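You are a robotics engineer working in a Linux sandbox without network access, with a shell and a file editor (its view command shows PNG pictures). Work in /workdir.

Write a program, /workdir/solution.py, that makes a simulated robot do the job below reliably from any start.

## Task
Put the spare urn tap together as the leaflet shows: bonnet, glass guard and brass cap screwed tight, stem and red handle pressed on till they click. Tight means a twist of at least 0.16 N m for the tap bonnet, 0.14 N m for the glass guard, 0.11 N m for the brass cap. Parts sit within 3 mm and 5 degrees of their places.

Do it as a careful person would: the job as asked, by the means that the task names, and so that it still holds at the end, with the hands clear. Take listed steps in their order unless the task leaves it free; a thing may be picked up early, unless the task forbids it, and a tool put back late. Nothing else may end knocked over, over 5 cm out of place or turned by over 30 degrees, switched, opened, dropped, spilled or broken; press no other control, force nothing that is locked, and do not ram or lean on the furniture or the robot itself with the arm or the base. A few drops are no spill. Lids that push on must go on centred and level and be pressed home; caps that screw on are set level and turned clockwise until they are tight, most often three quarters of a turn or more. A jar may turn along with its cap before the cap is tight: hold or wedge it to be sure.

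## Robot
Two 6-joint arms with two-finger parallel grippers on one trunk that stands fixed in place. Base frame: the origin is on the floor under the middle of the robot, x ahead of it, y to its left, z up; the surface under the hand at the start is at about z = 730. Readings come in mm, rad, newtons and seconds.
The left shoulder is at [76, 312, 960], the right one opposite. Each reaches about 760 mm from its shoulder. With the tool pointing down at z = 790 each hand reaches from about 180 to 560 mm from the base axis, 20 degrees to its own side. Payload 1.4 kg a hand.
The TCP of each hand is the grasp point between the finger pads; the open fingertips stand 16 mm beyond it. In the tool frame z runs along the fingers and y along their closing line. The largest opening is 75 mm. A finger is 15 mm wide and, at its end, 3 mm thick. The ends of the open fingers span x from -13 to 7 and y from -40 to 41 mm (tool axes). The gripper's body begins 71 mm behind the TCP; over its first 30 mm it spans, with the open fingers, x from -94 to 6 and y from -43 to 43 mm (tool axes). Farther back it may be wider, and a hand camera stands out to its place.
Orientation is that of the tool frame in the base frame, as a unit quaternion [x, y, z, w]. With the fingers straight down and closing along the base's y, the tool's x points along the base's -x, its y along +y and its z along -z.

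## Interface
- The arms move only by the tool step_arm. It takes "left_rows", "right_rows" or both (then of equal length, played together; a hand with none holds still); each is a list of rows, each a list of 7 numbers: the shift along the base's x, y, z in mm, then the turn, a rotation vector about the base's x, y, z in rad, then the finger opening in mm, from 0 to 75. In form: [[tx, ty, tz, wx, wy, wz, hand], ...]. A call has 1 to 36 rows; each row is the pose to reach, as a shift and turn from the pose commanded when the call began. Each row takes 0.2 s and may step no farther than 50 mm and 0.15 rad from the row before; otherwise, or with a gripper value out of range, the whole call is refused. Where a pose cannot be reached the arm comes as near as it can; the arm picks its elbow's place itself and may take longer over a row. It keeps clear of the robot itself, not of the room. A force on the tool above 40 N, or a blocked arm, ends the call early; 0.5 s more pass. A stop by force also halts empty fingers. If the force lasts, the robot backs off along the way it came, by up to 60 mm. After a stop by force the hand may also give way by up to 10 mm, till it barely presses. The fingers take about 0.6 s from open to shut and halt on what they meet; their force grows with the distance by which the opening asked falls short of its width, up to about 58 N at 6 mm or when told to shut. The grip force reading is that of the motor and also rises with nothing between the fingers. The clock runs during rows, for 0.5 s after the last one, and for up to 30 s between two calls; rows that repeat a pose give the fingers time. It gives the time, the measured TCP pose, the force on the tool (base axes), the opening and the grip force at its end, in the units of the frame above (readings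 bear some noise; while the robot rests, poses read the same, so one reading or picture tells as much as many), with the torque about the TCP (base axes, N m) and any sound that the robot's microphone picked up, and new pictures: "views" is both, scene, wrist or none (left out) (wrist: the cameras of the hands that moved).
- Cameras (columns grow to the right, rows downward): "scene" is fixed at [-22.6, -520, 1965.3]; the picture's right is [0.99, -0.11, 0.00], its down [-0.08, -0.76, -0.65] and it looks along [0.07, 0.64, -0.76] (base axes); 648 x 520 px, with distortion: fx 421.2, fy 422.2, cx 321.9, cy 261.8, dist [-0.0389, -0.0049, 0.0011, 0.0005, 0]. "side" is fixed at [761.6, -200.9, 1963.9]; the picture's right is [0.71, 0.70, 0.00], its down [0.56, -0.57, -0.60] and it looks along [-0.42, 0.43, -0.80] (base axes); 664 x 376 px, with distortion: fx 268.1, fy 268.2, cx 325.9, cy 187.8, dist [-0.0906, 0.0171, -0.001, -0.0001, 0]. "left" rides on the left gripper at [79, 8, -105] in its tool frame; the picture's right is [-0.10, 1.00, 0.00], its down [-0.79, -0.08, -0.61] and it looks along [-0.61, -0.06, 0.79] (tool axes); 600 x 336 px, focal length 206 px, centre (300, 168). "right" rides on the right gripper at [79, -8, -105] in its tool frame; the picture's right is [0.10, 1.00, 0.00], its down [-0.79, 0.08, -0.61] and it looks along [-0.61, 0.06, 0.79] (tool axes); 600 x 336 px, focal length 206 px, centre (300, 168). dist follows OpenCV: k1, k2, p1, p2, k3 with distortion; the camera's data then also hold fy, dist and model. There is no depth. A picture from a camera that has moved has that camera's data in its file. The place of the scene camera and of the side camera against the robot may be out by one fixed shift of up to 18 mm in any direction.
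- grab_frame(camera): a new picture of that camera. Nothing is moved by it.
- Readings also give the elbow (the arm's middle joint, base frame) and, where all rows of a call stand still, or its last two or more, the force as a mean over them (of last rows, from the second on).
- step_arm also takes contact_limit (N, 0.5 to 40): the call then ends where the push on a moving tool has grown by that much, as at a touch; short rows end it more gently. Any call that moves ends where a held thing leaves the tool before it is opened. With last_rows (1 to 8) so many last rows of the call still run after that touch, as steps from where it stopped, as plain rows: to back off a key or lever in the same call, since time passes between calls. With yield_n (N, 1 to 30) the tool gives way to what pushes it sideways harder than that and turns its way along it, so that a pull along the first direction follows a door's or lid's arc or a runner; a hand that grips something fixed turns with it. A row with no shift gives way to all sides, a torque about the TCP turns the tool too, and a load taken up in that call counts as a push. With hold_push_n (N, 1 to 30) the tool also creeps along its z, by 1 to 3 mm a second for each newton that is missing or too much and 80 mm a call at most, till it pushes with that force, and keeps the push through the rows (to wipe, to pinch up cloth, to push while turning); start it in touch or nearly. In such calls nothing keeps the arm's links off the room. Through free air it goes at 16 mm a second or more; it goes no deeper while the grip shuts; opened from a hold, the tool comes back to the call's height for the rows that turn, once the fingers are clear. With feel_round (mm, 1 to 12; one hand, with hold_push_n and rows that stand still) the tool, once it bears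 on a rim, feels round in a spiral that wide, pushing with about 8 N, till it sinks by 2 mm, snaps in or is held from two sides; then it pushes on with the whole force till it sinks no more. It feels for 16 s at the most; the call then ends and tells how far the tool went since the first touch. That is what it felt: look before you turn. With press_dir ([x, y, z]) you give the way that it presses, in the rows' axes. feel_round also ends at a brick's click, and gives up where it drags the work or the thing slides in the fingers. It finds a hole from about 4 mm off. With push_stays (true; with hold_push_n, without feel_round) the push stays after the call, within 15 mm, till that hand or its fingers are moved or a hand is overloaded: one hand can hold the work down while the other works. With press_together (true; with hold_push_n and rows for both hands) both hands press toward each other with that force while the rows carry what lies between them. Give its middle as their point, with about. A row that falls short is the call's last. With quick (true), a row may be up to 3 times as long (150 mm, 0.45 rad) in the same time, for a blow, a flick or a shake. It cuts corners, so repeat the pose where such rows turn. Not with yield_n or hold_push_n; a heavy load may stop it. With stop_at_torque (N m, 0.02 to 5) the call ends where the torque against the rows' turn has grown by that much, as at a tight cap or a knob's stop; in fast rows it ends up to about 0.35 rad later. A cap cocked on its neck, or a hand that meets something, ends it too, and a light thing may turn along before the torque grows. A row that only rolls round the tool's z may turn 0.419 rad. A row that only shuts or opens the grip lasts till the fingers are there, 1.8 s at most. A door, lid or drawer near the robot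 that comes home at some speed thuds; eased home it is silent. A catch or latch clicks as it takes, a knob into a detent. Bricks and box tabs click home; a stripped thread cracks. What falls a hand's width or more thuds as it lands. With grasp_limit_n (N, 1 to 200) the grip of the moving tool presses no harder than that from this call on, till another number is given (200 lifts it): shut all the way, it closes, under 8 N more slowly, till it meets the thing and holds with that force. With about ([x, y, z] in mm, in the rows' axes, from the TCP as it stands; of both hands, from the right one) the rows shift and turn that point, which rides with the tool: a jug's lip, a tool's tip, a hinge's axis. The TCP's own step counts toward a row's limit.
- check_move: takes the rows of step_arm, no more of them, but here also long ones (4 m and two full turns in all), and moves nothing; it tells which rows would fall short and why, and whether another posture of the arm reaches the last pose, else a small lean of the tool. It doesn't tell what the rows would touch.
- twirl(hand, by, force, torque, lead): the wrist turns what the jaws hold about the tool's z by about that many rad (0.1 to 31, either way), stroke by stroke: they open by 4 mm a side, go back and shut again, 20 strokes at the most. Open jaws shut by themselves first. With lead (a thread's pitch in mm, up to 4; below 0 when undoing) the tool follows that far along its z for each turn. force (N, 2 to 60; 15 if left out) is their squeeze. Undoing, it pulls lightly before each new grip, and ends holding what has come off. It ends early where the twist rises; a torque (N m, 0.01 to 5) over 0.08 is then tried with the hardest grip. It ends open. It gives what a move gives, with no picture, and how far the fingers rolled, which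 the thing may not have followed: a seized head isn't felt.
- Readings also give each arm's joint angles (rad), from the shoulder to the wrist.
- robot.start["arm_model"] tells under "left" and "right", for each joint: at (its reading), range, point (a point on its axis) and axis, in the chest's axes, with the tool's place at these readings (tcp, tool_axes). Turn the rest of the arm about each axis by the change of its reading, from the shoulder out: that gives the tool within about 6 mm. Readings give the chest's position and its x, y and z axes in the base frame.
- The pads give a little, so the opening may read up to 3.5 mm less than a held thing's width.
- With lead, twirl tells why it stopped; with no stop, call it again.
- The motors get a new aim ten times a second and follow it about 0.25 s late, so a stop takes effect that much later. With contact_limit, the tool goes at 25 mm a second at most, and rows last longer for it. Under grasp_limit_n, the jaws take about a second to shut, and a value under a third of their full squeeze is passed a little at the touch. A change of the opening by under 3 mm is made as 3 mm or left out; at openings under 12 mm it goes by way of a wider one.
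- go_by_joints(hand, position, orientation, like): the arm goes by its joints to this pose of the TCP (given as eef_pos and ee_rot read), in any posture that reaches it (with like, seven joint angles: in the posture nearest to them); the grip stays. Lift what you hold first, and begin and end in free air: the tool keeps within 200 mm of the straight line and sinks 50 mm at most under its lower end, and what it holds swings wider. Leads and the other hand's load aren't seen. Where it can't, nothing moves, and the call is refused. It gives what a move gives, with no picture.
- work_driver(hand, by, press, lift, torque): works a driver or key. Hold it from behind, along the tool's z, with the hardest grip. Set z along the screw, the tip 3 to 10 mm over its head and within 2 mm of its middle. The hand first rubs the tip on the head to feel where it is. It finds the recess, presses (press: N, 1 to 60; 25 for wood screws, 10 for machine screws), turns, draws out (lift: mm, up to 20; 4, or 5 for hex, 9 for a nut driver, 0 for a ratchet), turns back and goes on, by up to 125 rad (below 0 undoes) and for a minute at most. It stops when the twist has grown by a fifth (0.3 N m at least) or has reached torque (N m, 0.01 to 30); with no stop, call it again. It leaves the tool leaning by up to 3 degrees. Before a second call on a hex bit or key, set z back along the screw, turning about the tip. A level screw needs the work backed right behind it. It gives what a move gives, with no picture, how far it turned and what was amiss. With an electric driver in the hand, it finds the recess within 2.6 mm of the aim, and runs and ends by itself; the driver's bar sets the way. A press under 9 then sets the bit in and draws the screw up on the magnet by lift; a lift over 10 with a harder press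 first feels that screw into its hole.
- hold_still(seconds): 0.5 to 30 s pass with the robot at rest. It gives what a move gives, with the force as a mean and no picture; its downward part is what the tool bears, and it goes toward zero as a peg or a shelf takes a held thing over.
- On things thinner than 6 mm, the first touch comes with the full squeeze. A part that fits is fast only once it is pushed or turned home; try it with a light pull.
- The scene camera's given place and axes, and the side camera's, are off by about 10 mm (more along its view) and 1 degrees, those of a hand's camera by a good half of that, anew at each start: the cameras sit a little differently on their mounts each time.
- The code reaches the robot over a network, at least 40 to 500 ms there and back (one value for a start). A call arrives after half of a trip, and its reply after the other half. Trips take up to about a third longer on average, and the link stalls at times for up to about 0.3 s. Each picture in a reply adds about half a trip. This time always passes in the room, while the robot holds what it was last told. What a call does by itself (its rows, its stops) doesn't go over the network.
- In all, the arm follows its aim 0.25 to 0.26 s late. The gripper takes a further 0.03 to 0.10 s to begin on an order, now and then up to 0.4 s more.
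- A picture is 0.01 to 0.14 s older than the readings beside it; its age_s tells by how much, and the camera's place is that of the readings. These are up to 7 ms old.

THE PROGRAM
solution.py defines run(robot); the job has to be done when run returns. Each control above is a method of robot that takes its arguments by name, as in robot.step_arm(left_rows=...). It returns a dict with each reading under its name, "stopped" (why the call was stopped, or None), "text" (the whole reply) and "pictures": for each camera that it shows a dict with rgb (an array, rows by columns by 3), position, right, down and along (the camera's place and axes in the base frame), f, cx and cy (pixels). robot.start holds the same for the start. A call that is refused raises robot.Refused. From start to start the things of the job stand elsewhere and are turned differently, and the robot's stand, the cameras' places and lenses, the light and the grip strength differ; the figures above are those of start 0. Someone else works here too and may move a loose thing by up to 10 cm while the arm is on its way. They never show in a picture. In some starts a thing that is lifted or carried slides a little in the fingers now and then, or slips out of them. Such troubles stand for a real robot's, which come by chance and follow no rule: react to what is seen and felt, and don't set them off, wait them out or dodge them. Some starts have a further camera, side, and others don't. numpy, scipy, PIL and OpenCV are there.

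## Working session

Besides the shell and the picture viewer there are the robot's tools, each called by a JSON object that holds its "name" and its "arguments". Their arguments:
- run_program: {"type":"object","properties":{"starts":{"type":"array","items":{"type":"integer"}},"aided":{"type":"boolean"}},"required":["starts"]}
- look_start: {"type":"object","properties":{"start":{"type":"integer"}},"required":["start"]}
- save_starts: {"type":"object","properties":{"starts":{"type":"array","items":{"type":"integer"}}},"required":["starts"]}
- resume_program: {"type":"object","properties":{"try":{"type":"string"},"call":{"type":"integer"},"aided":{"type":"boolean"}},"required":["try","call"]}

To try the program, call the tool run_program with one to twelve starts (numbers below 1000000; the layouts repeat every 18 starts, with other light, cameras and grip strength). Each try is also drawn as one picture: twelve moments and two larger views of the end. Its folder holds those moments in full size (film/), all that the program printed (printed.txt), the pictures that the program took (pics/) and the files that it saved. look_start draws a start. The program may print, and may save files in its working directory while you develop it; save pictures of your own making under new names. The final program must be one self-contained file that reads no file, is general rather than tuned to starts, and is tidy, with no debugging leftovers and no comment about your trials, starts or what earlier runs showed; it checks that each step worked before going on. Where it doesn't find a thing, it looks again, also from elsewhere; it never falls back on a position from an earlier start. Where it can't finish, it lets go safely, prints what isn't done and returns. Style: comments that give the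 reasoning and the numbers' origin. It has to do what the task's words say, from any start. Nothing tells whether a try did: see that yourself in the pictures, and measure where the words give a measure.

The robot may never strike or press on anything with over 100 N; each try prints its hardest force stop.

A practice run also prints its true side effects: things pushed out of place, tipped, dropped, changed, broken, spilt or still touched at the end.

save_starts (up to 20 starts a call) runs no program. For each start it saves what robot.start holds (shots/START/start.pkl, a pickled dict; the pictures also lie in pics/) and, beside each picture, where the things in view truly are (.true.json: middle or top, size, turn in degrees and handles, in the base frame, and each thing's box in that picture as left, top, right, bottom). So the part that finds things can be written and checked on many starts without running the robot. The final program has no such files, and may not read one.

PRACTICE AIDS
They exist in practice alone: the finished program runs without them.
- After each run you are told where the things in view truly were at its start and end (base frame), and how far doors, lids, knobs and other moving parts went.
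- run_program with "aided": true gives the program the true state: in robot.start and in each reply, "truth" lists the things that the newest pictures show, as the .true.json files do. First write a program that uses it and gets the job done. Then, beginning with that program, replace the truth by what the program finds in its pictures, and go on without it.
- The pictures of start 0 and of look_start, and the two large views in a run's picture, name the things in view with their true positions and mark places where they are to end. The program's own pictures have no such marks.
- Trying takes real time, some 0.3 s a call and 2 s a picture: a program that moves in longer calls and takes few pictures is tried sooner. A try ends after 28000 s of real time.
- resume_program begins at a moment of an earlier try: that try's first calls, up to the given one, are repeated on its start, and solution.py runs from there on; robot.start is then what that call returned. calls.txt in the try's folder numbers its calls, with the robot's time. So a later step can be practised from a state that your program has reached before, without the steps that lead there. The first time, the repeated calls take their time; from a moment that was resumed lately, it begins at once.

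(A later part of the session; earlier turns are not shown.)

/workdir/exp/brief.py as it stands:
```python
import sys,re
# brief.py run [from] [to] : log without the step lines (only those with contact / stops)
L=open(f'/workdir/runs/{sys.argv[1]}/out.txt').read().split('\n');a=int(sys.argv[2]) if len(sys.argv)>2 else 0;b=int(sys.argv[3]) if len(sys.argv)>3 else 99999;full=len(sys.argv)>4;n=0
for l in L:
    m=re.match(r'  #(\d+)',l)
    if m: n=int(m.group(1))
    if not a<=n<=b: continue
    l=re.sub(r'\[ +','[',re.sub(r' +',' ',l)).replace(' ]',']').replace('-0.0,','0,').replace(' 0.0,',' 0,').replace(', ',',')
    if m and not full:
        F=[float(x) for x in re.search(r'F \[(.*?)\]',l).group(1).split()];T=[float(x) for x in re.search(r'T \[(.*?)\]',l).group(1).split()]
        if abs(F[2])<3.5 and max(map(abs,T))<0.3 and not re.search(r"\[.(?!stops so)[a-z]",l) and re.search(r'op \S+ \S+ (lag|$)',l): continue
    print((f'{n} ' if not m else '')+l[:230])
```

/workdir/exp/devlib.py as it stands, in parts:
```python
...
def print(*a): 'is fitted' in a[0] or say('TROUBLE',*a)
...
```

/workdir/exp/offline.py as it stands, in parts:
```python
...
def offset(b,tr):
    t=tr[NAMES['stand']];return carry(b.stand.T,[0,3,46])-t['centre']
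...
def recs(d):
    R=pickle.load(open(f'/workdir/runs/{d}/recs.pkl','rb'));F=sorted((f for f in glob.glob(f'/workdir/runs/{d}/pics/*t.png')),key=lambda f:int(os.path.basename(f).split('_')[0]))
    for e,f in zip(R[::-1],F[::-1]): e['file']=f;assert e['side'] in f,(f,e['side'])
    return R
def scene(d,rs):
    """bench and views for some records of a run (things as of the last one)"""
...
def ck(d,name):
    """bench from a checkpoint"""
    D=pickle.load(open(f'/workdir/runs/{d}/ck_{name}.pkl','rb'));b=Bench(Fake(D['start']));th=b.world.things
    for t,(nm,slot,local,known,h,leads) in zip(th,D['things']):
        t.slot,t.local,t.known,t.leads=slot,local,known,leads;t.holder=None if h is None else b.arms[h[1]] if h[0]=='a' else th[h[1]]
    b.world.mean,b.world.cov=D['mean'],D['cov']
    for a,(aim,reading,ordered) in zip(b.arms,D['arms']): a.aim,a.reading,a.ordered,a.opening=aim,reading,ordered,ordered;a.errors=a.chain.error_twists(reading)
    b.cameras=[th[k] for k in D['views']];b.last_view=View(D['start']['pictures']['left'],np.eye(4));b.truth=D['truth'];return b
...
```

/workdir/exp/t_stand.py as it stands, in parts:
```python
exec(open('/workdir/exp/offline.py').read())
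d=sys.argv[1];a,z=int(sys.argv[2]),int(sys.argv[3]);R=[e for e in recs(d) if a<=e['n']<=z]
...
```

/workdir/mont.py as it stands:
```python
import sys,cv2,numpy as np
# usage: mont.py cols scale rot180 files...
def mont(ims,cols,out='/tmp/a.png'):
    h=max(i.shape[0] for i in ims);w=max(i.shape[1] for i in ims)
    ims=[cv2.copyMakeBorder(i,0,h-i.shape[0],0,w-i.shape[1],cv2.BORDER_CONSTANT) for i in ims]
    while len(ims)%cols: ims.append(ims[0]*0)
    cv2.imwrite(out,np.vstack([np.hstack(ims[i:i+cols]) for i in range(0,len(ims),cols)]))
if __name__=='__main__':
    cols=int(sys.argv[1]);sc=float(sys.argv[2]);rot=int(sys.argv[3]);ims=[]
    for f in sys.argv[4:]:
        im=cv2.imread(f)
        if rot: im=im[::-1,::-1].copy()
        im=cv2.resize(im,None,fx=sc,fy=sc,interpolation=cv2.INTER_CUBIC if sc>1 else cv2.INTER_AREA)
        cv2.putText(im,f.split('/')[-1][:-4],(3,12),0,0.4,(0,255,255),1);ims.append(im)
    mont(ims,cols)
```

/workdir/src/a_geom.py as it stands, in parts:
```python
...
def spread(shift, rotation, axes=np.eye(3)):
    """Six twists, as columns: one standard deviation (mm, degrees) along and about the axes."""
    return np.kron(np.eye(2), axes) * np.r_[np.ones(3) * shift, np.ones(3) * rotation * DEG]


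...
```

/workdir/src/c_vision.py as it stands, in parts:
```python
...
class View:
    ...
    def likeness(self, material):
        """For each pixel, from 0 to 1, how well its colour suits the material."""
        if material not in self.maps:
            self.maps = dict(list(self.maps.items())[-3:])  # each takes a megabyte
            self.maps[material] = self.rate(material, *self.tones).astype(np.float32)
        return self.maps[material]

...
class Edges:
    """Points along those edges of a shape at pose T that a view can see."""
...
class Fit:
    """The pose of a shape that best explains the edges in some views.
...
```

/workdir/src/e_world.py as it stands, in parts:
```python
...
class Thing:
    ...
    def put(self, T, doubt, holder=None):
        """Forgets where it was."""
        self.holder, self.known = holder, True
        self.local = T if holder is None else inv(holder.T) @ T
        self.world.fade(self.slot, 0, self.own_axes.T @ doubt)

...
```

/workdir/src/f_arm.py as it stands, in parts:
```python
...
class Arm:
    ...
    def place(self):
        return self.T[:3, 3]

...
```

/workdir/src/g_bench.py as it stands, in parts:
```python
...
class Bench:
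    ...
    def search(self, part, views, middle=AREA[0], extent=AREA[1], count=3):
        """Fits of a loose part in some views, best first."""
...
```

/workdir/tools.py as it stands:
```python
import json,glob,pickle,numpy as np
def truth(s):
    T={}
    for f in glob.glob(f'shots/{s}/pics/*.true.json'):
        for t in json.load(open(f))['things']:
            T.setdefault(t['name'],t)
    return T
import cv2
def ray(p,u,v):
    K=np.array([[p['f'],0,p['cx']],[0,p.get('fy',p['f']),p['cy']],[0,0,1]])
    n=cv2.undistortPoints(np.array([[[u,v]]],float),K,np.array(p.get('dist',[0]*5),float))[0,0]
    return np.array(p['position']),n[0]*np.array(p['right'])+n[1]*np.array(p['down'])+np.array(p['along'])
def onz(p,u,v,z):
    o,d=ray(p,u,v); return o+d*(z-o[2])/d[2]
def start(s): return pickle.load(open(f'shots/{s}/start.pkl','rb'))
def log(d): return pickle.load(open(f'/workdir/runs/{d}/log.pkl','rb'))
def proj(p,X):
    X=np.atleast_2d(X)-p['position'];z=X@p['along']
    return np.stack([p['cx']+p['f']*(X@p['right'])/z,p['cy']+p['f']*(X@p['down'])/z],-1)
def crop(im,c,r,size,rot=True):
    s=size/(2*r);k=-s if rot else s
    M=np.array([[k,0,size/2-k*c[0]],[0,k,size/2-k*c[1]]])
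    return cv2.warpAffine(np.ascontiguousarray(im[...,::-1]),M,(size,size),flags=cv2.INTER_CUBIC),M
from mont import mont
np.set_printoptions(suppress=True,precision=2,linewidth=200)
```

```bash
cd /workdir; python3 exp/brief.py 023_start11 660 840 | cut -c1-170 | grep -v "  #\|^ #" | head -60; ls runs/023_start11/v08[0-3]*guard* runs/023_start11/v06[6-9]*guard*
```

```text
665 EV #665 pressed
665 CHECKPOINT handle call 665
665 EV ===== aside
668  sight r guard sup0.71 seen1.00 moved [-0.2 0.2 0.2 0.6 1.4 0.1] err [-0.8 -1.9 -1.3] tilt92:93 z22
668  sight r guard sup0.54 seen1.00 moved [0.1 -0.1 -0.2 -0.4 -0. -0.3] err [-0.7 -2. -1.5] tilt93:93 z22
670  sight r guard sup0.70 seen1.00 moved [-0.1 0.2 0. 0.6 0.7 0.4] err [-1.2 -2.1 -0.8] tilt93:93 z22
670  sight r guard sup0.56 seen1.00 moved [0.3 -0.1 -0.4 -0.4 -0.3 -0.2] err [-0.9 -2.2 -1.3] tilt93:93 z22
670  sight r guard sup0.63 seen1.00 moved [-0.1 -0.1 0.3 0.2 0.8 -0.1] err [-1. -2.3 -1.] tilt93:93 z22
672  sight r guard sup0.70 seen1.00 moved [-0. 0.2 0. 0.2 -0.9 0.5] err [-1.1 -2.2 -0.9] tilt92:93 z22
672  sight r guard sup0.56 seen1.00 moved [0.2 -0.1 -0.2 -0.5 -0.3 -0.3] err [-1. -2.3 -1.1] tilt93:93 z22
672  sight r guard sup0.62 seen1.00 moved [-0.1 -0. 0.1 0.2 0.8 -0.1] err [-1. -2.3 -1.] tilt93:93 z22
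672  sight r guard sup0.84 seen0.93 moved [0.1 -0. -0.1 0. -0. 0.] err [-1. -2.4 -1.] tilt93:93 z22
672 EV #673 located [610. -275. 752.] [-1. -2.4 -1.] tilt93:93 z22
672 EV #673 take r a128 [2. 0. 5.] w25 cost5.9
674  sight r guard sup0.65 seen1.00 moved [-0.2 0.3 0.4 -0.1 0.3 -0.1] err [-1. -2.2 -0.7] tilt93:93 z22
676  sight r guard sup0.64 seen1.00 moved [-0.1 -0.2 -0.4 -0.1 -0.2 0.] err [-0.9 -2.5 -1.] tilt93:93 z22
683  sight r guard sup0.68 seen1.00 moved [0.2 -0.4 -0. 0.1 0. -0.] err [-0.7 -2.9 -1.] tilt93:93 z22
690  TRUTH moved glass guard [608.0,-271.0,752.0] [612.0,-272.0,752.0] tilt 93
691  sight r guard sup0.76 seen0.83 moved [0. 0.4 0.6 -0.1 0.1 -0.] err [-1.2 -3.9 0.6] tilt93:93 z49
693  sight r guard sup0.73 seen0.84 moved [0. 0. -0.1 -0. 0.1 0.] err [-1.5 -0.3 -0.4] tilt90:90 z34
705 EV #705 laid
705 CHECKPOINT aside call 705
705 EV ===== bush
708  sight r bush sup0.87 seen1.00 moved [0. -0. 0.1 -0.4 -0. -0.] err [-1.2 -2.7 -0.4] tilt1:0 z15
708  sight r bush sup0.87 seen0.80 moved [-0.1 -0. -0. 0.2 0.1 0.2] err [-1.2 -2.8 -0.4] tilt1:0 z15
708 EV #709 located [544. -319. 745.] [-1.2 -2.8 -0.4] tilt1:0 z15
708 EV #709 take r a52 [3. 0. 15.] w20 cost4.9
710  sight r bush sup0.88 seen0.74 moved [0.2 -0.2 -0.2 -0.2 0.2 -0.1] err [-1.1 -2.9 -0.7] tilt0:0 z15
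712  sight r bush sup0.93 seen0.71 moved [-0.1 0.1 0. -0.1 0.5 -0.2] err [-1.2 -2.8 -0.8] tilt0:0 z15
718  sight r bush sup0.92 seen0.73 moved [-0.2 0. -0. -0. 0.4 -0.3] err [-1.4 -2.8 -0.8] tilt1:0 z15
724  sight r bush sup0.38 seen0.72 moved [0. 0. -0. -0. 0. 0.] err [-1.1 -2.5 -0.3] tilt0:0 z44
726  sight r bush sup0.36 seen0.72 moved [0. -0. -0.1 -0.1 -0.1 0.] err [0.8 -0.7 -0.8] tilt0:0 z117
730 EV #730 observer 279 r a53 [3. -0. 15.] w16
730  sight l bush sup0.79 seen0.55 moved [-0.6 0.3 -0.1 -1. -1.7 0.] err [0.3 -1.2 -0.1] tilt2:0 z104
730  sight r bush sup0.39 seen0.74 moved [-0. 0. 0. 0.1 0.2 0.] err [0.2 -0.4 -0.] tilt2:0 z104
736  sight l bush sup0.67 seen0.32 moved [-0.5 0.2 0. 0.7 1.1 0.] err [0.8 -1.8 0.1] tilt2:6 z98
736  sight r bush sup0.53 seen0.77 moved [-0. 0.1 0.1 0.2 0.2 -0.] err [0.7 -1. -0.1] tilt2:6 z98
748 EV #748 descend True h93.6 gate98.2 until95.1
748  sight l bush sup0.00 seen0.00 BAD moved [0. 0. 0. 0. 0. 0.] err [0.1 -0.7 -0.4] tilt0:3 z94
748  sight r bush sup0.73 seen0.57 moved [-0. 0. 0.2 0.8 0.4 -0.] err [0.2 -0.6 -0.1] tilt1:3 z94
748 EV #750 entered h93.9 true(0,0,z94 yaw-135 tilt3)
752 CHECKPOINT bush_on call 752
752  sight r bush sup0.90 seen0.48 moved [0. 0. -2.5 0.1 -0. -0.] err [-0.2 -0.4 -0.5] tilt0:0 z91
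752 EV #753 gauge -0.5 true(0,0,z91 yaw-135 tilt0)
752 CHECKPOINT bush call 753
752 EV ===== tube
758  sight r tube sup0.67 seen0.74 moved [1.8 -0.3 0.8 -0.4 -2.3 0.9] err [0.7 -1.2 -0.2] tilt2:0 z53
758  sight r tube sup0.67 seen0.75 moved [-1.6 0.3 0.9 1.3 1.5 -1.1] err [-1.1 -0.9 0.7] tilt1:0 z53
758 EV #759 located [476. -299. 785.] [-1.1 -0.9 0.7] tilt1:0 z53
758 EV #759 take r a38 [8. 0. 20.] w12 cost1.5
760  sight r tube sup0.74 seen0.74 moved [0. -0.5 -0.3 -0.5 -0.1 -0.4] err [-1.1 -1.4 0.4] tilt0:0 z53
762  sight r tube sup0.76 seen0.74 moved [0. 0.1 -0.2 -0.5 0.7 -0.1] err [-1.1 -1.4 0.2] tilt0:0 z53
768  sight r tube sup0.79 seen0.74 moved [0. 0.2 -0. -0.2 0.1 -0.1] err [-1. -1.2 0.1] tilt1:0 z53
776  sight r tube sup0.71 seen0.64 moved [-0.2 -0. -0.6 -0. -0. 0.] err [-0.3 -2.4 0.2] tilt0:0 z82
778  sight r tube sup0.87 seen0.63 moved [-0.1 -0.1 -0.1 0.1 -0.2 0.] err [0.3 -0.1 0.1] tilt0:0 z162
782 EV #782 observer 222 r a37 [8. -0. 20.] w13
782  sight l bush sup0.90 seen0.50 moved [0. 0.1 -0.4 0. -0. -0.] err [-0.3 -0.2 -0.4] tilt0:0 z91
782  sight l tube sup0.80 seen0.60 moved [0.6 0.5 -0.6 -0.2 -0. -0.] err [0.5 -0.6 -1.1] tilt0:0 z152
782  sight r bush sup0.81 seen0.23 moved [-0.1 -0.1 -0.1 0. -0. 0.] err [-0.3 -0.3 -0.5] tilt0:0 z91
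782  sight r tube sup0.85 seen0.64 moved [0. 0. 0.4 -0. -0. 0.] err [0.4 -0.3 -0.7] tilt0:0 z152
runs/023_start11/v0667r_guard0.70.jpg
runs/023_start11/v0667r_guard0.71.jpg
runs/023_start11/v0669r_guard0.54.jpg
runs/023_start11/v0669r_guard0.56.jpg
runs/023_start11/v0671r_guard0.62.jpg
runs/023_start11/v0671r_guard0.63.jpg
runs/023_start11/v0673r_guard0.84.jpg
runs/023_start11/v0675r_guard0.65.jpg
runs/023_start11/v0677r_guard0.64.jpg
runs/023_start11/v0684r_guard0.68.jpg
runs/023_start11/v0692r_guard0.76.jpg
runs/023_start11/v0694r_guard0.73.jpg
runs/023_start11/v0807l_guard0.31.jpg
runs/023_start11/v0810l_guard0.28.jpg
runs/023_start11/v0813l_guard0.36.jpg
runs/023_start11/v0815l_guard0.32.jpg
runs/023_start11/v0822l_guard0.31.jpg
runs/023_start11/v0830l_guard0.39.jpg
runs/023_start11/v0833l_guard0.35.jpg
runs/023_start11/v0837r_guard0.42.jpg
runs/023_start11/v0838l_guard0.39.jpg
```

```bash
cd /workdir; python3 exp/brief.py 023_start11 800 836 full | cut -c1-190 | head -50; python3 mont.py 4 1 0 runs/023_start11/v0694r_guard* runs/023_start11/v08[0-3]*guard*.jpg
```

```text
 #802 t1182 step r (1,[0.0,0,0,0,0,0,21.1]) {'grasp_limit_n': 200} p [571.6 -30.1 888.3] F [-1.2 -0.3 0.1] T [0.02 0.07 0.05] op 21.1 0.1 lag [-0. -1.6 -5.4 -0.2 0.1 -0.5]
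 #803 t1184 step r (5,[-9.6,-9.5,40.1,0,0,0,21.1]) p [563.6 -39.8 927.6] F [1.8 1.8 -2.6] T [0.01 -0.05 -0.06] op 21.1 0.0 lag [1.6 -1.8 -6.2 0. -0.1 -0.4]
803 CHECKPOINT tube_on call 803
803  sight r tube sup0.82 seen0.64 moved [0.1 -0.1 1.2 0.1 -0.1 -0.] err [-0.2 -0.5 1.2] tilt0:0 z132
803 EV #804 gauge 1.2 true(0,0,z132 yaw-19 tilt0)
803 CHECKPOINT tube call 804
803 EV ===== guard
 #805 t1193 step r (17,[-288.4,-341.4,-5.7,-0.2,0.6,-0.6,21.1]) p [272.5 -377.4 924.5] F [-0.4 0.2 1.2] T [0.03 0.07 0.] op 21.1 0.0 lag [-1.1 2.1 -3.6 -0.2 -0.2 -0.4]
 #806 t1197 step l (18,[-275.9,79.8,-65.2,0.5,0.3,-1.5,0.0]) p [295.6 179.9 818.] F [-1.9 0.1 -0.4] T [-0.02 -0.02 0.03] op 0.0 39.2 lag [2.6 0.7 -1.3 0.2 -0.1 0.2]
 #808 t1202 step l (19,[47.8,-100.3,-23.6,0.1,0,2.0,0.0]) p [343. 78.3 797.3] F [-1.2 2.7 0.3] T [-0.03 0.02 -0.03] op 0.0 39.6 lag [2.3 -0.6 1.6 -0.2 0.1 -0.3]
 #809 t1204 step l (2,[5.6,-9.7,-1.7,0,0,0.1,0.0]) p [349.2 70.3 795.4] F [-2.4 2.5 0.6] T [0.02 0.03 -0.02] op 0.0 39.1 lag [2.9 1.1 1.4 -0.2 0.5 -0.2]
809  sight l guard sup0.31 seen0.94 moved [0.2 0.9 -0.8 -9.1 6.5 -2.7] err [-4.9 -5.1 2.1] tilt73:92 z14
809  sight l guard sup0.28 seen0.73 moved [0.1 0.1 0.1 1.4 -2.4 1.1] err [-4.8 -5. 2.2] tilt75:92 z14
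809 EV #810 located [292. 168. 747.] [-4.8 -5. 2.2] tilt75:92 z14
809 EV #810 take l a52 [2. 0. 11.] w25 cost1.9
 #811 t1215 step l (21,[-52.0,83.4,103.1,0.5,0.6,-1.8,33.1]) p [297.2 151. 897.5] F [-0.2 -1.5 0.2] T [0.02 0. 0.05] op 33.0 0.0 lag [2.9 -1.6 0.3 -0.4 -0.2 0.4]
 #812 t1217 step l (9,[-3.6,3.5,-95.2,0.1,0.3,-0.5,33.1]) p [291.2 154.1 802.8] F [-1.1 1.3 1.7] T [0. -0.01 0.] op 33.0 0.0 lag [0.5 -2. 0.9 -0.1 0.1 0.4]
812  sight l guard sup0.36 seen1.00 moved [0.6 0.6 -0.1 -0.2 -1.1 0.7] err [-4.2 -4.4 2.] tilt75:92 z14
 #814 t1219 step l (3,[1.7,6.1,-26.1,0,0,0,33.1]) p [294.4 160.3 776.1] F [-1.7 0.7 1.] T [0.01 0.04 0.05] op 33.0 0.1 lag [2.1 -1.9 0.3 -0.2 0.1 0.4]
814  sight l guard sup0.32 seen1.00 moved [0.4 0.4 -0.1 2.2 0.8 -0.2] err [-3.8 -4. 1.9] tilt77:92 z14
 #816 t1220 step l (1,[-0.3,1.2,-4.1,0,0,0,33.1]) p [294.3 160.9 772.5] F [-0.2 -0.1 0.6] T [-0.03 0.05 -0.02] op 33.0 0.0 lag [2.2 -2.5 0.8 -0.3 0. 0.2]
 #817 t1222 step l (2,[-0.5,1.8,-4.7,0,0,0,33.1]) p [294.3 162.8 767.7] F [0. 1. 1.4] T [0.03 0.05 -0.01] op 33.0 0.1 lag [2.7 -2.4 0.6 -0.4 0. 0.]
 #818 t1223 step l (1,[-0.8,1.0,-4.0,0,0,0,33.1]) p [293. 164.4 765.] F [0.8 0.3 0.3] T [0.04 0.06 -0.05] op 33.0 0.1 lag [2.3 -1.9 1.9 -0.6 0.2 -0.]
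 #819 t1224 step l (2,[0.1,0.6,-5.4,0,0,0,33.1]) p [293.3 165.2 759.1] F [-1.1 1.5 1.] T [-0.04 0.06 -0.02] op 33.0 0.1 lag [2.4 -1.7 1.4 -0.4 0.4 0.2]
 #820 t1225 step l (1,[-0.3,-0.3,0.6,0,0,0,33.1]) p [292.8 164.7 759.1] F [0.9 -1. -0.1] T [-0.01 0.03 0.02] op 33.0 0.0 lag [2.2 -1.9 0.8 -0.3 0.7 0.2]
 #821 t1226 step l (1,[0.2,0.2,0.6,0,0,0,33.1]) p [293.3 165.2 759.1] F [1.7 -0.6 -0.9] T [0.01 0.03 0.02] op 33.0 0.0 lag [2.4 -1.7 0.2 -0.1 0.5 0.1]
821  sight l guard sup0.31 seen1.00 moved [0.7 0.2 0.3 0.8 0.2 -0.] err [-3.1 -3.8 2.2] tilt77:92 z14
 #823 t1227 step l (1,[0.4,0.4,-1.6,0,0,0,33.1]) p [293.7 165.4 758.4] F [-0.6 0.2 0.6] T [-0.03 0.06 -0.01] op 33.0 0.0 lag [2.4 -1.8 1.1 -0.4 0.4 0.1]
 #824 t1228 step l (1,[0.4,0.5,-2.5,0,0,0,33.1]) p [294.5 165.2 756.3] F [-1. 0.8 0.7] T [-0.02 0.05 0.] op 33.0 0.1 lag [2.7 -2.5 1.5 -0.4 0.1 0.1]
 #825 t1229 step l (1,[0.1,1.0,-2.0,0,0,0,33.1]) p [294.6 166.9 754.6] F [-0.2 0.6 2.] T [-0.04 0.05 0.02] op 33.0 0.0 lag [2.8 -1.9 1.7 -0.4 0.1 0.1]
 #826 t1230 step l (1,[-0.1,-0.7,-0.2,0,0,0,33.1]) p [294.3 166.4 753.8] F [-1.2 1.1 0.4] T [-0.06 0. 0.] op 33.0 0.1 lag [2.6 -1.7 1.2 -0.2 0.2 0.2]
 #827 t1231 step l (1,[0.1,-0.2,0.6,0,0,0,33.1]) p [294.3 166.2 753.7] F [0. 1.1 0.2] T [-0.01 0.04 0.03] op 33.0 0.1 lag [2.5 -1.7 0.5 0. 0.3 0.2]
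 #828 t1233 step l (1,[0.0,0,0,0,0,0,0.0]) {'grasp_limit_n': 35} p [295. 166.7 754.5] F [0.1 0.9 0.4] T [-0.02 -0.01 -0.02] op 27.5 30.3 lag [3.2 -1.2 1.3 0.1 0.2 0.2]
 #829 t1234 step l (5,[3.5,-1.0,36.3,0,0,0,0.0]) p [298.1 165.6 787.7] F [0. -0.3 -2.7] T [-0.04 -0.02 -0.01] op 27.5 30.2 lag [2.8 -1.2 -1.8 0. -0. 0.2]
829  sight l guard sup0.39 seen0.79 moved [1.8 3. -0.7 2.1 -1.2 0.1] err [-0.1 0.1 1.7] tilt80:92 z47
 #831 t1242 step l (27,[250.9,-178.0,244.6,-1.3,-0.6,1.3,0.0]) p [548.6 -12.1 1033.1] F [-1.7 1.2 0.] T [0.06 -0.01 0.02] op 27.5 30.0 lag [2.4 -0.9 -1. 0.6 0.2 -0.1]
 #832 t1244 step l (5,[29.2,-9.4,-50.8,-0.2,0,0.1,0.0]) p [577.5 -20.3 980.4] F [5.5 -3.4 1.] T [0.03 0.02 -0.02] op 27.1 28.4 lag [2.1 0.3 -2.9 0.6 0.3 0.1]
832  sight l guard sup0.35 seen0.74 moved [-0.8 0.3 -0.4 -1.6 -2.2 -0.2] err [-1.3 1.6 0.8] tilt2:171 z241
 #834 t1245 step l (1,[0.4,-0.9,-9.1,0,0,0,0.0]) p [576.6 -20.6 975.4] F [-3. 2.7 0.1] T [-0.02 -0.04 -0.04] op 27.1 28.6 lag [0.8 1. 1.1 0.2 -0. 0.]
 #835 t1246 step r (1,[0.0,0,0,0,0,0,0.0]) {'grasp_limit_n': 200} p [272.5 -378.2 923.7] F [-1.3 0.7 -0.4] T [-0.02 0. -0.01] op 0.0 38.4 lag [-1.1 1.3 -4.4 -0.2 0. -0.4]
 #836 t1250 step r (13,[325.7,232.7,49.9,0.2,-0.8,0.5,0.0]) p [597.7 -148. 974.2] F [-4.3 -1.1 -1.2] T [-0.05 0.02 0.03] op 0.0 37.9 lag [-1.6 -1.2 -3.8 -0.3 0.2 -0.3]
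836 EV #836 observer 224 l a55 [5. 0. 13.] w28
836  sight r tube sup0.88 seen0.59 moved [-0.1 0. -0. 0. 0. -0.] err [-0.3 -0.5 -0.] tilt0:0 z132
836  sight r guard sup0.42 seen0.77 moved [-0.1 0.1 1.4 1.8 2.9 0.1] err [-1.6 1.5 0.7] tilt3:169 z237
836  sight l tube sup0.79 seen0.32 moved [-0. -0. -0. 0. 0.1 -0.] err [-0.3 -0.5 -0.] tilt0:0 z132
836  sight l guard sup0.39 seen0.75 moved [-0.2 -0.1 -0.2 -1.2 0.6 -0.] err [-1.7 1.5 0.5] tilt4:169 z237
```

View /tmp/a.png

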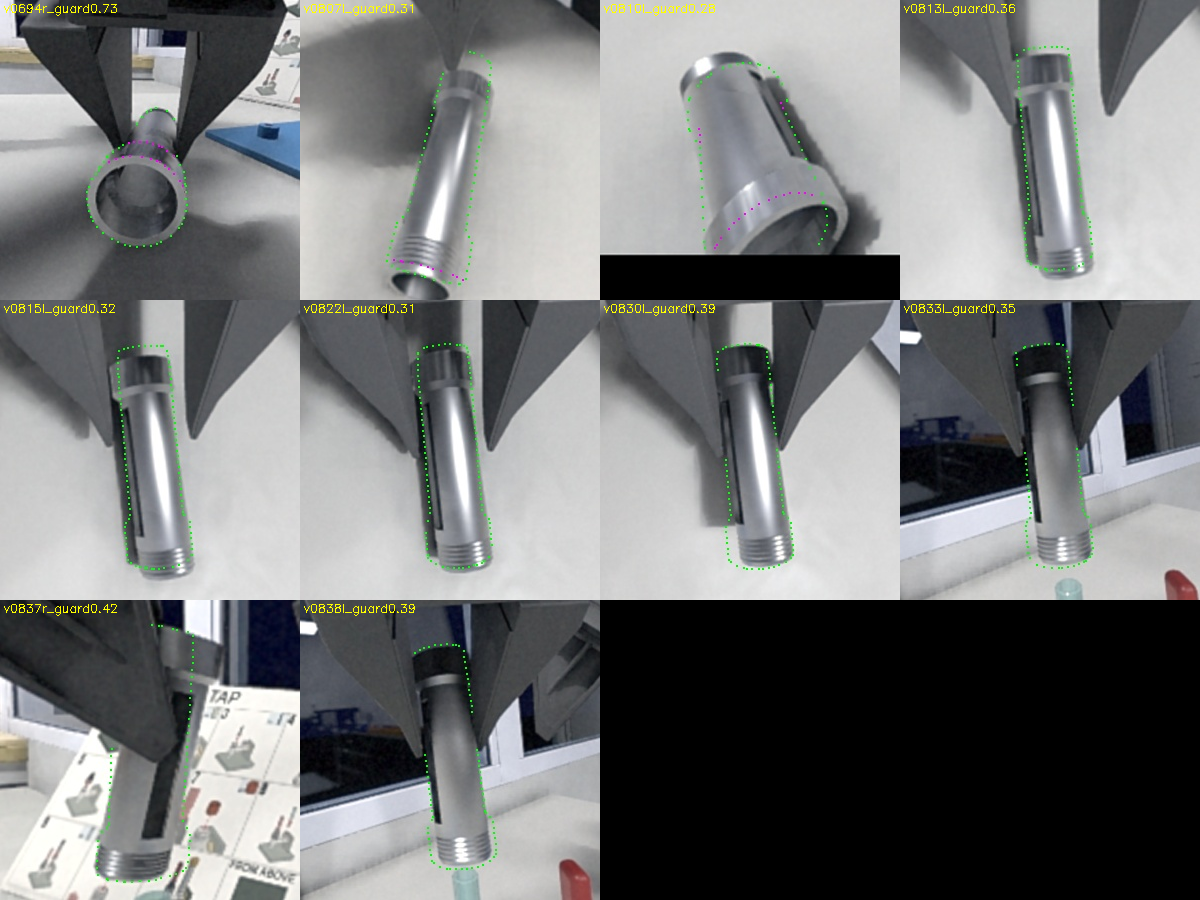

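```bash
cd /workdir; export OMP_NUM_THREADS=1; cat dev.py; cat > exp/t_id11.py <<'E'
exec(open('/workdir/exp/offline.py').read())
d='023_start11';R=recs(d);rs=[e for e in R if e['n'] in (807,810)]
b0=ck(d,'tube');print(b0.parts['guard'].T.round(2),rs[-1]['truth']['glass guard'])
b,vs=scene(d,rs);p=b.parts['guard'];p.put(b0.parts['guard'].T,spread(2,5))
print(offset(b,rs[-1]['truth']))
fits=b.search(p,vs,p.place[:2],(40,40))
for f in fits: print(f.T[:3,3].round(1),f.T[:3,2].round(2),round(f.support,2),round(f.seen,2))
for T in (p.T,):
  for re in ((7,5,3),(12,9,7,5,3,2,1.5)):
    f=Fit(p.shape,vs,T,spread(4,np.array([12,12,1]),T[:3,:3]),T,re,150);print('prior',f.T[:3,3].round(1),f.T[:3,2].round(2),round(f.support,2))
ims=[]
for v in vs:
    im=np.clip(255*(np.maximum(v.image,0)/1.35)**0.7,0,255).astype('uint8')[...,::-1].copy()
    for T,c in((p.T,(0,0,255)),(f.T,(0,255,0))):
        for uv in Edges(p.shape,T,v).uv: im[int(uv[1]),int(uv[0])]=c
    ims.append(np.hstack([im,np.dstack([(255*v.likeness('chrome')).astype('uint8')]*3)]))
cv2.imwrite('/tmp/a.png',np.vstack(ims))
E
python3 exp/t_id11.py
```

```text
# loads the src modules into one namespace for offline work
import glob,sys,os
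sys.path.insert(0,'/workdir')
from tools import *
for _f in sorted(glob.glob('/workdir/src/[a-y]_*.py')): exec(compile(open(_f).read(),_f,'exec'))
def draw(view,items,c=None,r=None,size=400,gam=0.7):
    im=np.clip(255*(np.maximum(view.image,0)/1.35)**gam,0,255).astype('uint8')
    if c is None:
        s=size/600;M=np.array([[-s,0,599*s],[0,-s,335*s]]);o=cv2.warpAffine(im[...,::-1].copy(),M,(size,int(336*s)),flags=cv2.INTER_CUBIC)
    else:
        d=(c-view.T[:3,3])@view.T[:3,2];o,M=crop(im,view.project(c),r*view.f/d,size)
    for shape,T in items:
        e=Edges(shape,T,view,500)
        for uv,ou in zip(e.uv,e.outer):
            x,y=np.round(M@[uv[0],uv[1],1]).astype(int)
            if 0<=x<o.shape[1] and 0<=y<o.shape[0]: o[y:y+1+(size>=380),x:x+1+(size>=380)]=(0,255,0) if ou else (255,0,255)
    return o
def tool_of(r,h): return pose(r[h+'_eef_pos'],Rotation.from_quat(r[h+'_ee_rot']).as_matrix())
def cam_of(c): return pose(c['position'],Rotation.from_matrix(np.array([c['right'],c['down'],c['along']]).T).as_matrix())
def mount_of(r,h): return inv(tool_of(r,h))@cam_of(r['pictures'][h])
def learn(build,th,sig,groups,reaches=(5,3,3,2,2,1.5,1.5,1.5),quiet=False):
    """build(th,arg)->solids ; groups: dicts views=[(view,arg)],prior,doubt,T"""
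    keys=[k for k in th if sig.get(k,sig.get('*',0))>0];th0=dict(th);S=np.array([sig.get(k,sig.get('*',0)) for k in keys]);n=len(keys)
    for reach in reaches:
        cache={};A=np.diag(1/S**2);b=np.array([th0[k]-th[k] for k in keys])/S**2;back=[]
        for G in groups:
            K=np.linalg.inv(G['doubt']@G['doubt'].T+1e-9*np.eye(6));H=np.zeros((6+n,6+n));g=np.zeros(6+n);sup=[]
            for view,arg in G['views']:
                if arg not in cache:
                    so=build(th,arg);sh=Shape(so)
                    D=np.stack([(np.vstack([c for _,c in build({**th,k:th[k]+0.01},arg)])-sh.corners)/0.01 for k in keys],-1)
                    idx=norm(sh.ends[:,:,None]-sh.corners,axis=3).argmin(2);cache[arg]=sh,D,idx
                sh,D,idx=cache[arg];e=Edges(sh,G['T'],view,400,creases=reach<=3 and G.get('creases',True))
                if len(e.uv)<6: continue
                off,st=e.measure(reach);J=e.slopes(G['T'][:3,3]);P=carry(inv(G['T']),e.points)
                d=sh.ends[:,1]-sh.ends[:,0];t=np.clip(((P[:,None]-sh.ends[:,0])*d).sum(2)/(d*d).sum(1),0,1)
                k=norm(sh.ends[:,0]+t[...,None]*d-P[:,None],axis=2).argmin(1);t=t[np.arange(len(k)),k][:,None,None]
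                Js=np.einsum('ni,nik->nk',J[:,:3]@G['T'][:3,:3],D[idx[k,0]]*(1-t)+D[idx[k,1]]*t)
                q=(e.uv-view.centre)/view.f
                for nm,col in (('bias',e.outer*1.),('df',(q*e.normals).sum(1)),('k1',view.f*(q*q).sum(1)*(q*e.normals).sum(1))):
                    if nm in keys: Js[:,keys.index(nm)]=col;off=off-col*th[nm]
                J=np.c_[J,Js];w=st*min(1,e.step/6)/0.16/(1+(off/(0.6*reach))**2)**2
                H+=J.T@(J*w[:,None]);g+=J.T@(w*off);sup+=list((st*np.exp(-.5*off**2))[e.outer])
            G['sup']=np.mean(sup) if sup else 0;G['H']=H[:6,:6].copy()
            H[:6,:6]+=K;g[:6]+=K@twist_to(G['T'],G['prior']);Hi=np.linalg.inv(H[:6,:6])
            A+=H[6:,6:]-H[6:,:6]@Hi@H[:6,6:];b+=g[6:]-H[6:,:6]@Hi@g[:6];back.append((Hi,H[:6,6:],g[:6]))
        d=np.linalg.solve(A,b)
        for k,v in zip(keys,d): th[k]+=v
        for G,(Hi,B,g) in zip(groups,back): G['T']=moved(G['T'],Hi@(g-B@d))
    sd=np.sqrt(np.diag(np.linalg.inv(A)))
    if not quiet: print(' '.join(f'{k}={th[k]:.2f}({s:.2f})' for k,s in zip(keys,sd)),'sup',np.percentile([G['sup'] for G in groups],[0,10,50,90]))
    return th
[[  0.85  -0.15   0.5  299.77]
 [ -0.5    0.08   0.86 169.56]
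 [ -0.17  -0.99  -0.   746.15]
 [  0.     0.     0.     1.  ]] {'name': 'glass guard', 'centre': [296.0, 174.0, 744.0], 'size': [31.0, 31.0, 97.0], 'yaw': 143.0, 'tilt': 92, 'foot_top_z': [723.0, 766.0]}
[ 0.98 -1.07  1.05]
[297.7 170.6 741.2] [-0.49 -0.87 -0.02] 0.31 0.9
[291.9 166.8 748.3] [-0.49 -0.86  0.11] 0.31 0.83
[298.1 171.1 746.7] [0.5  0.86 0.02] 0.18 0.85
[336.6 206.2 745.4] [ 0.93  0.37 -0.06] 0.11 0.81
[291.2 177.8 782.5] [ 0.   -0.05  1.  ] 0.1 0.82
prior [298.5 171.4 743.1] [0.51 0.86 0.01] 0.17
prior [296.8 172.6 740.2] [0.47 0.88 0.08] 0.37
```

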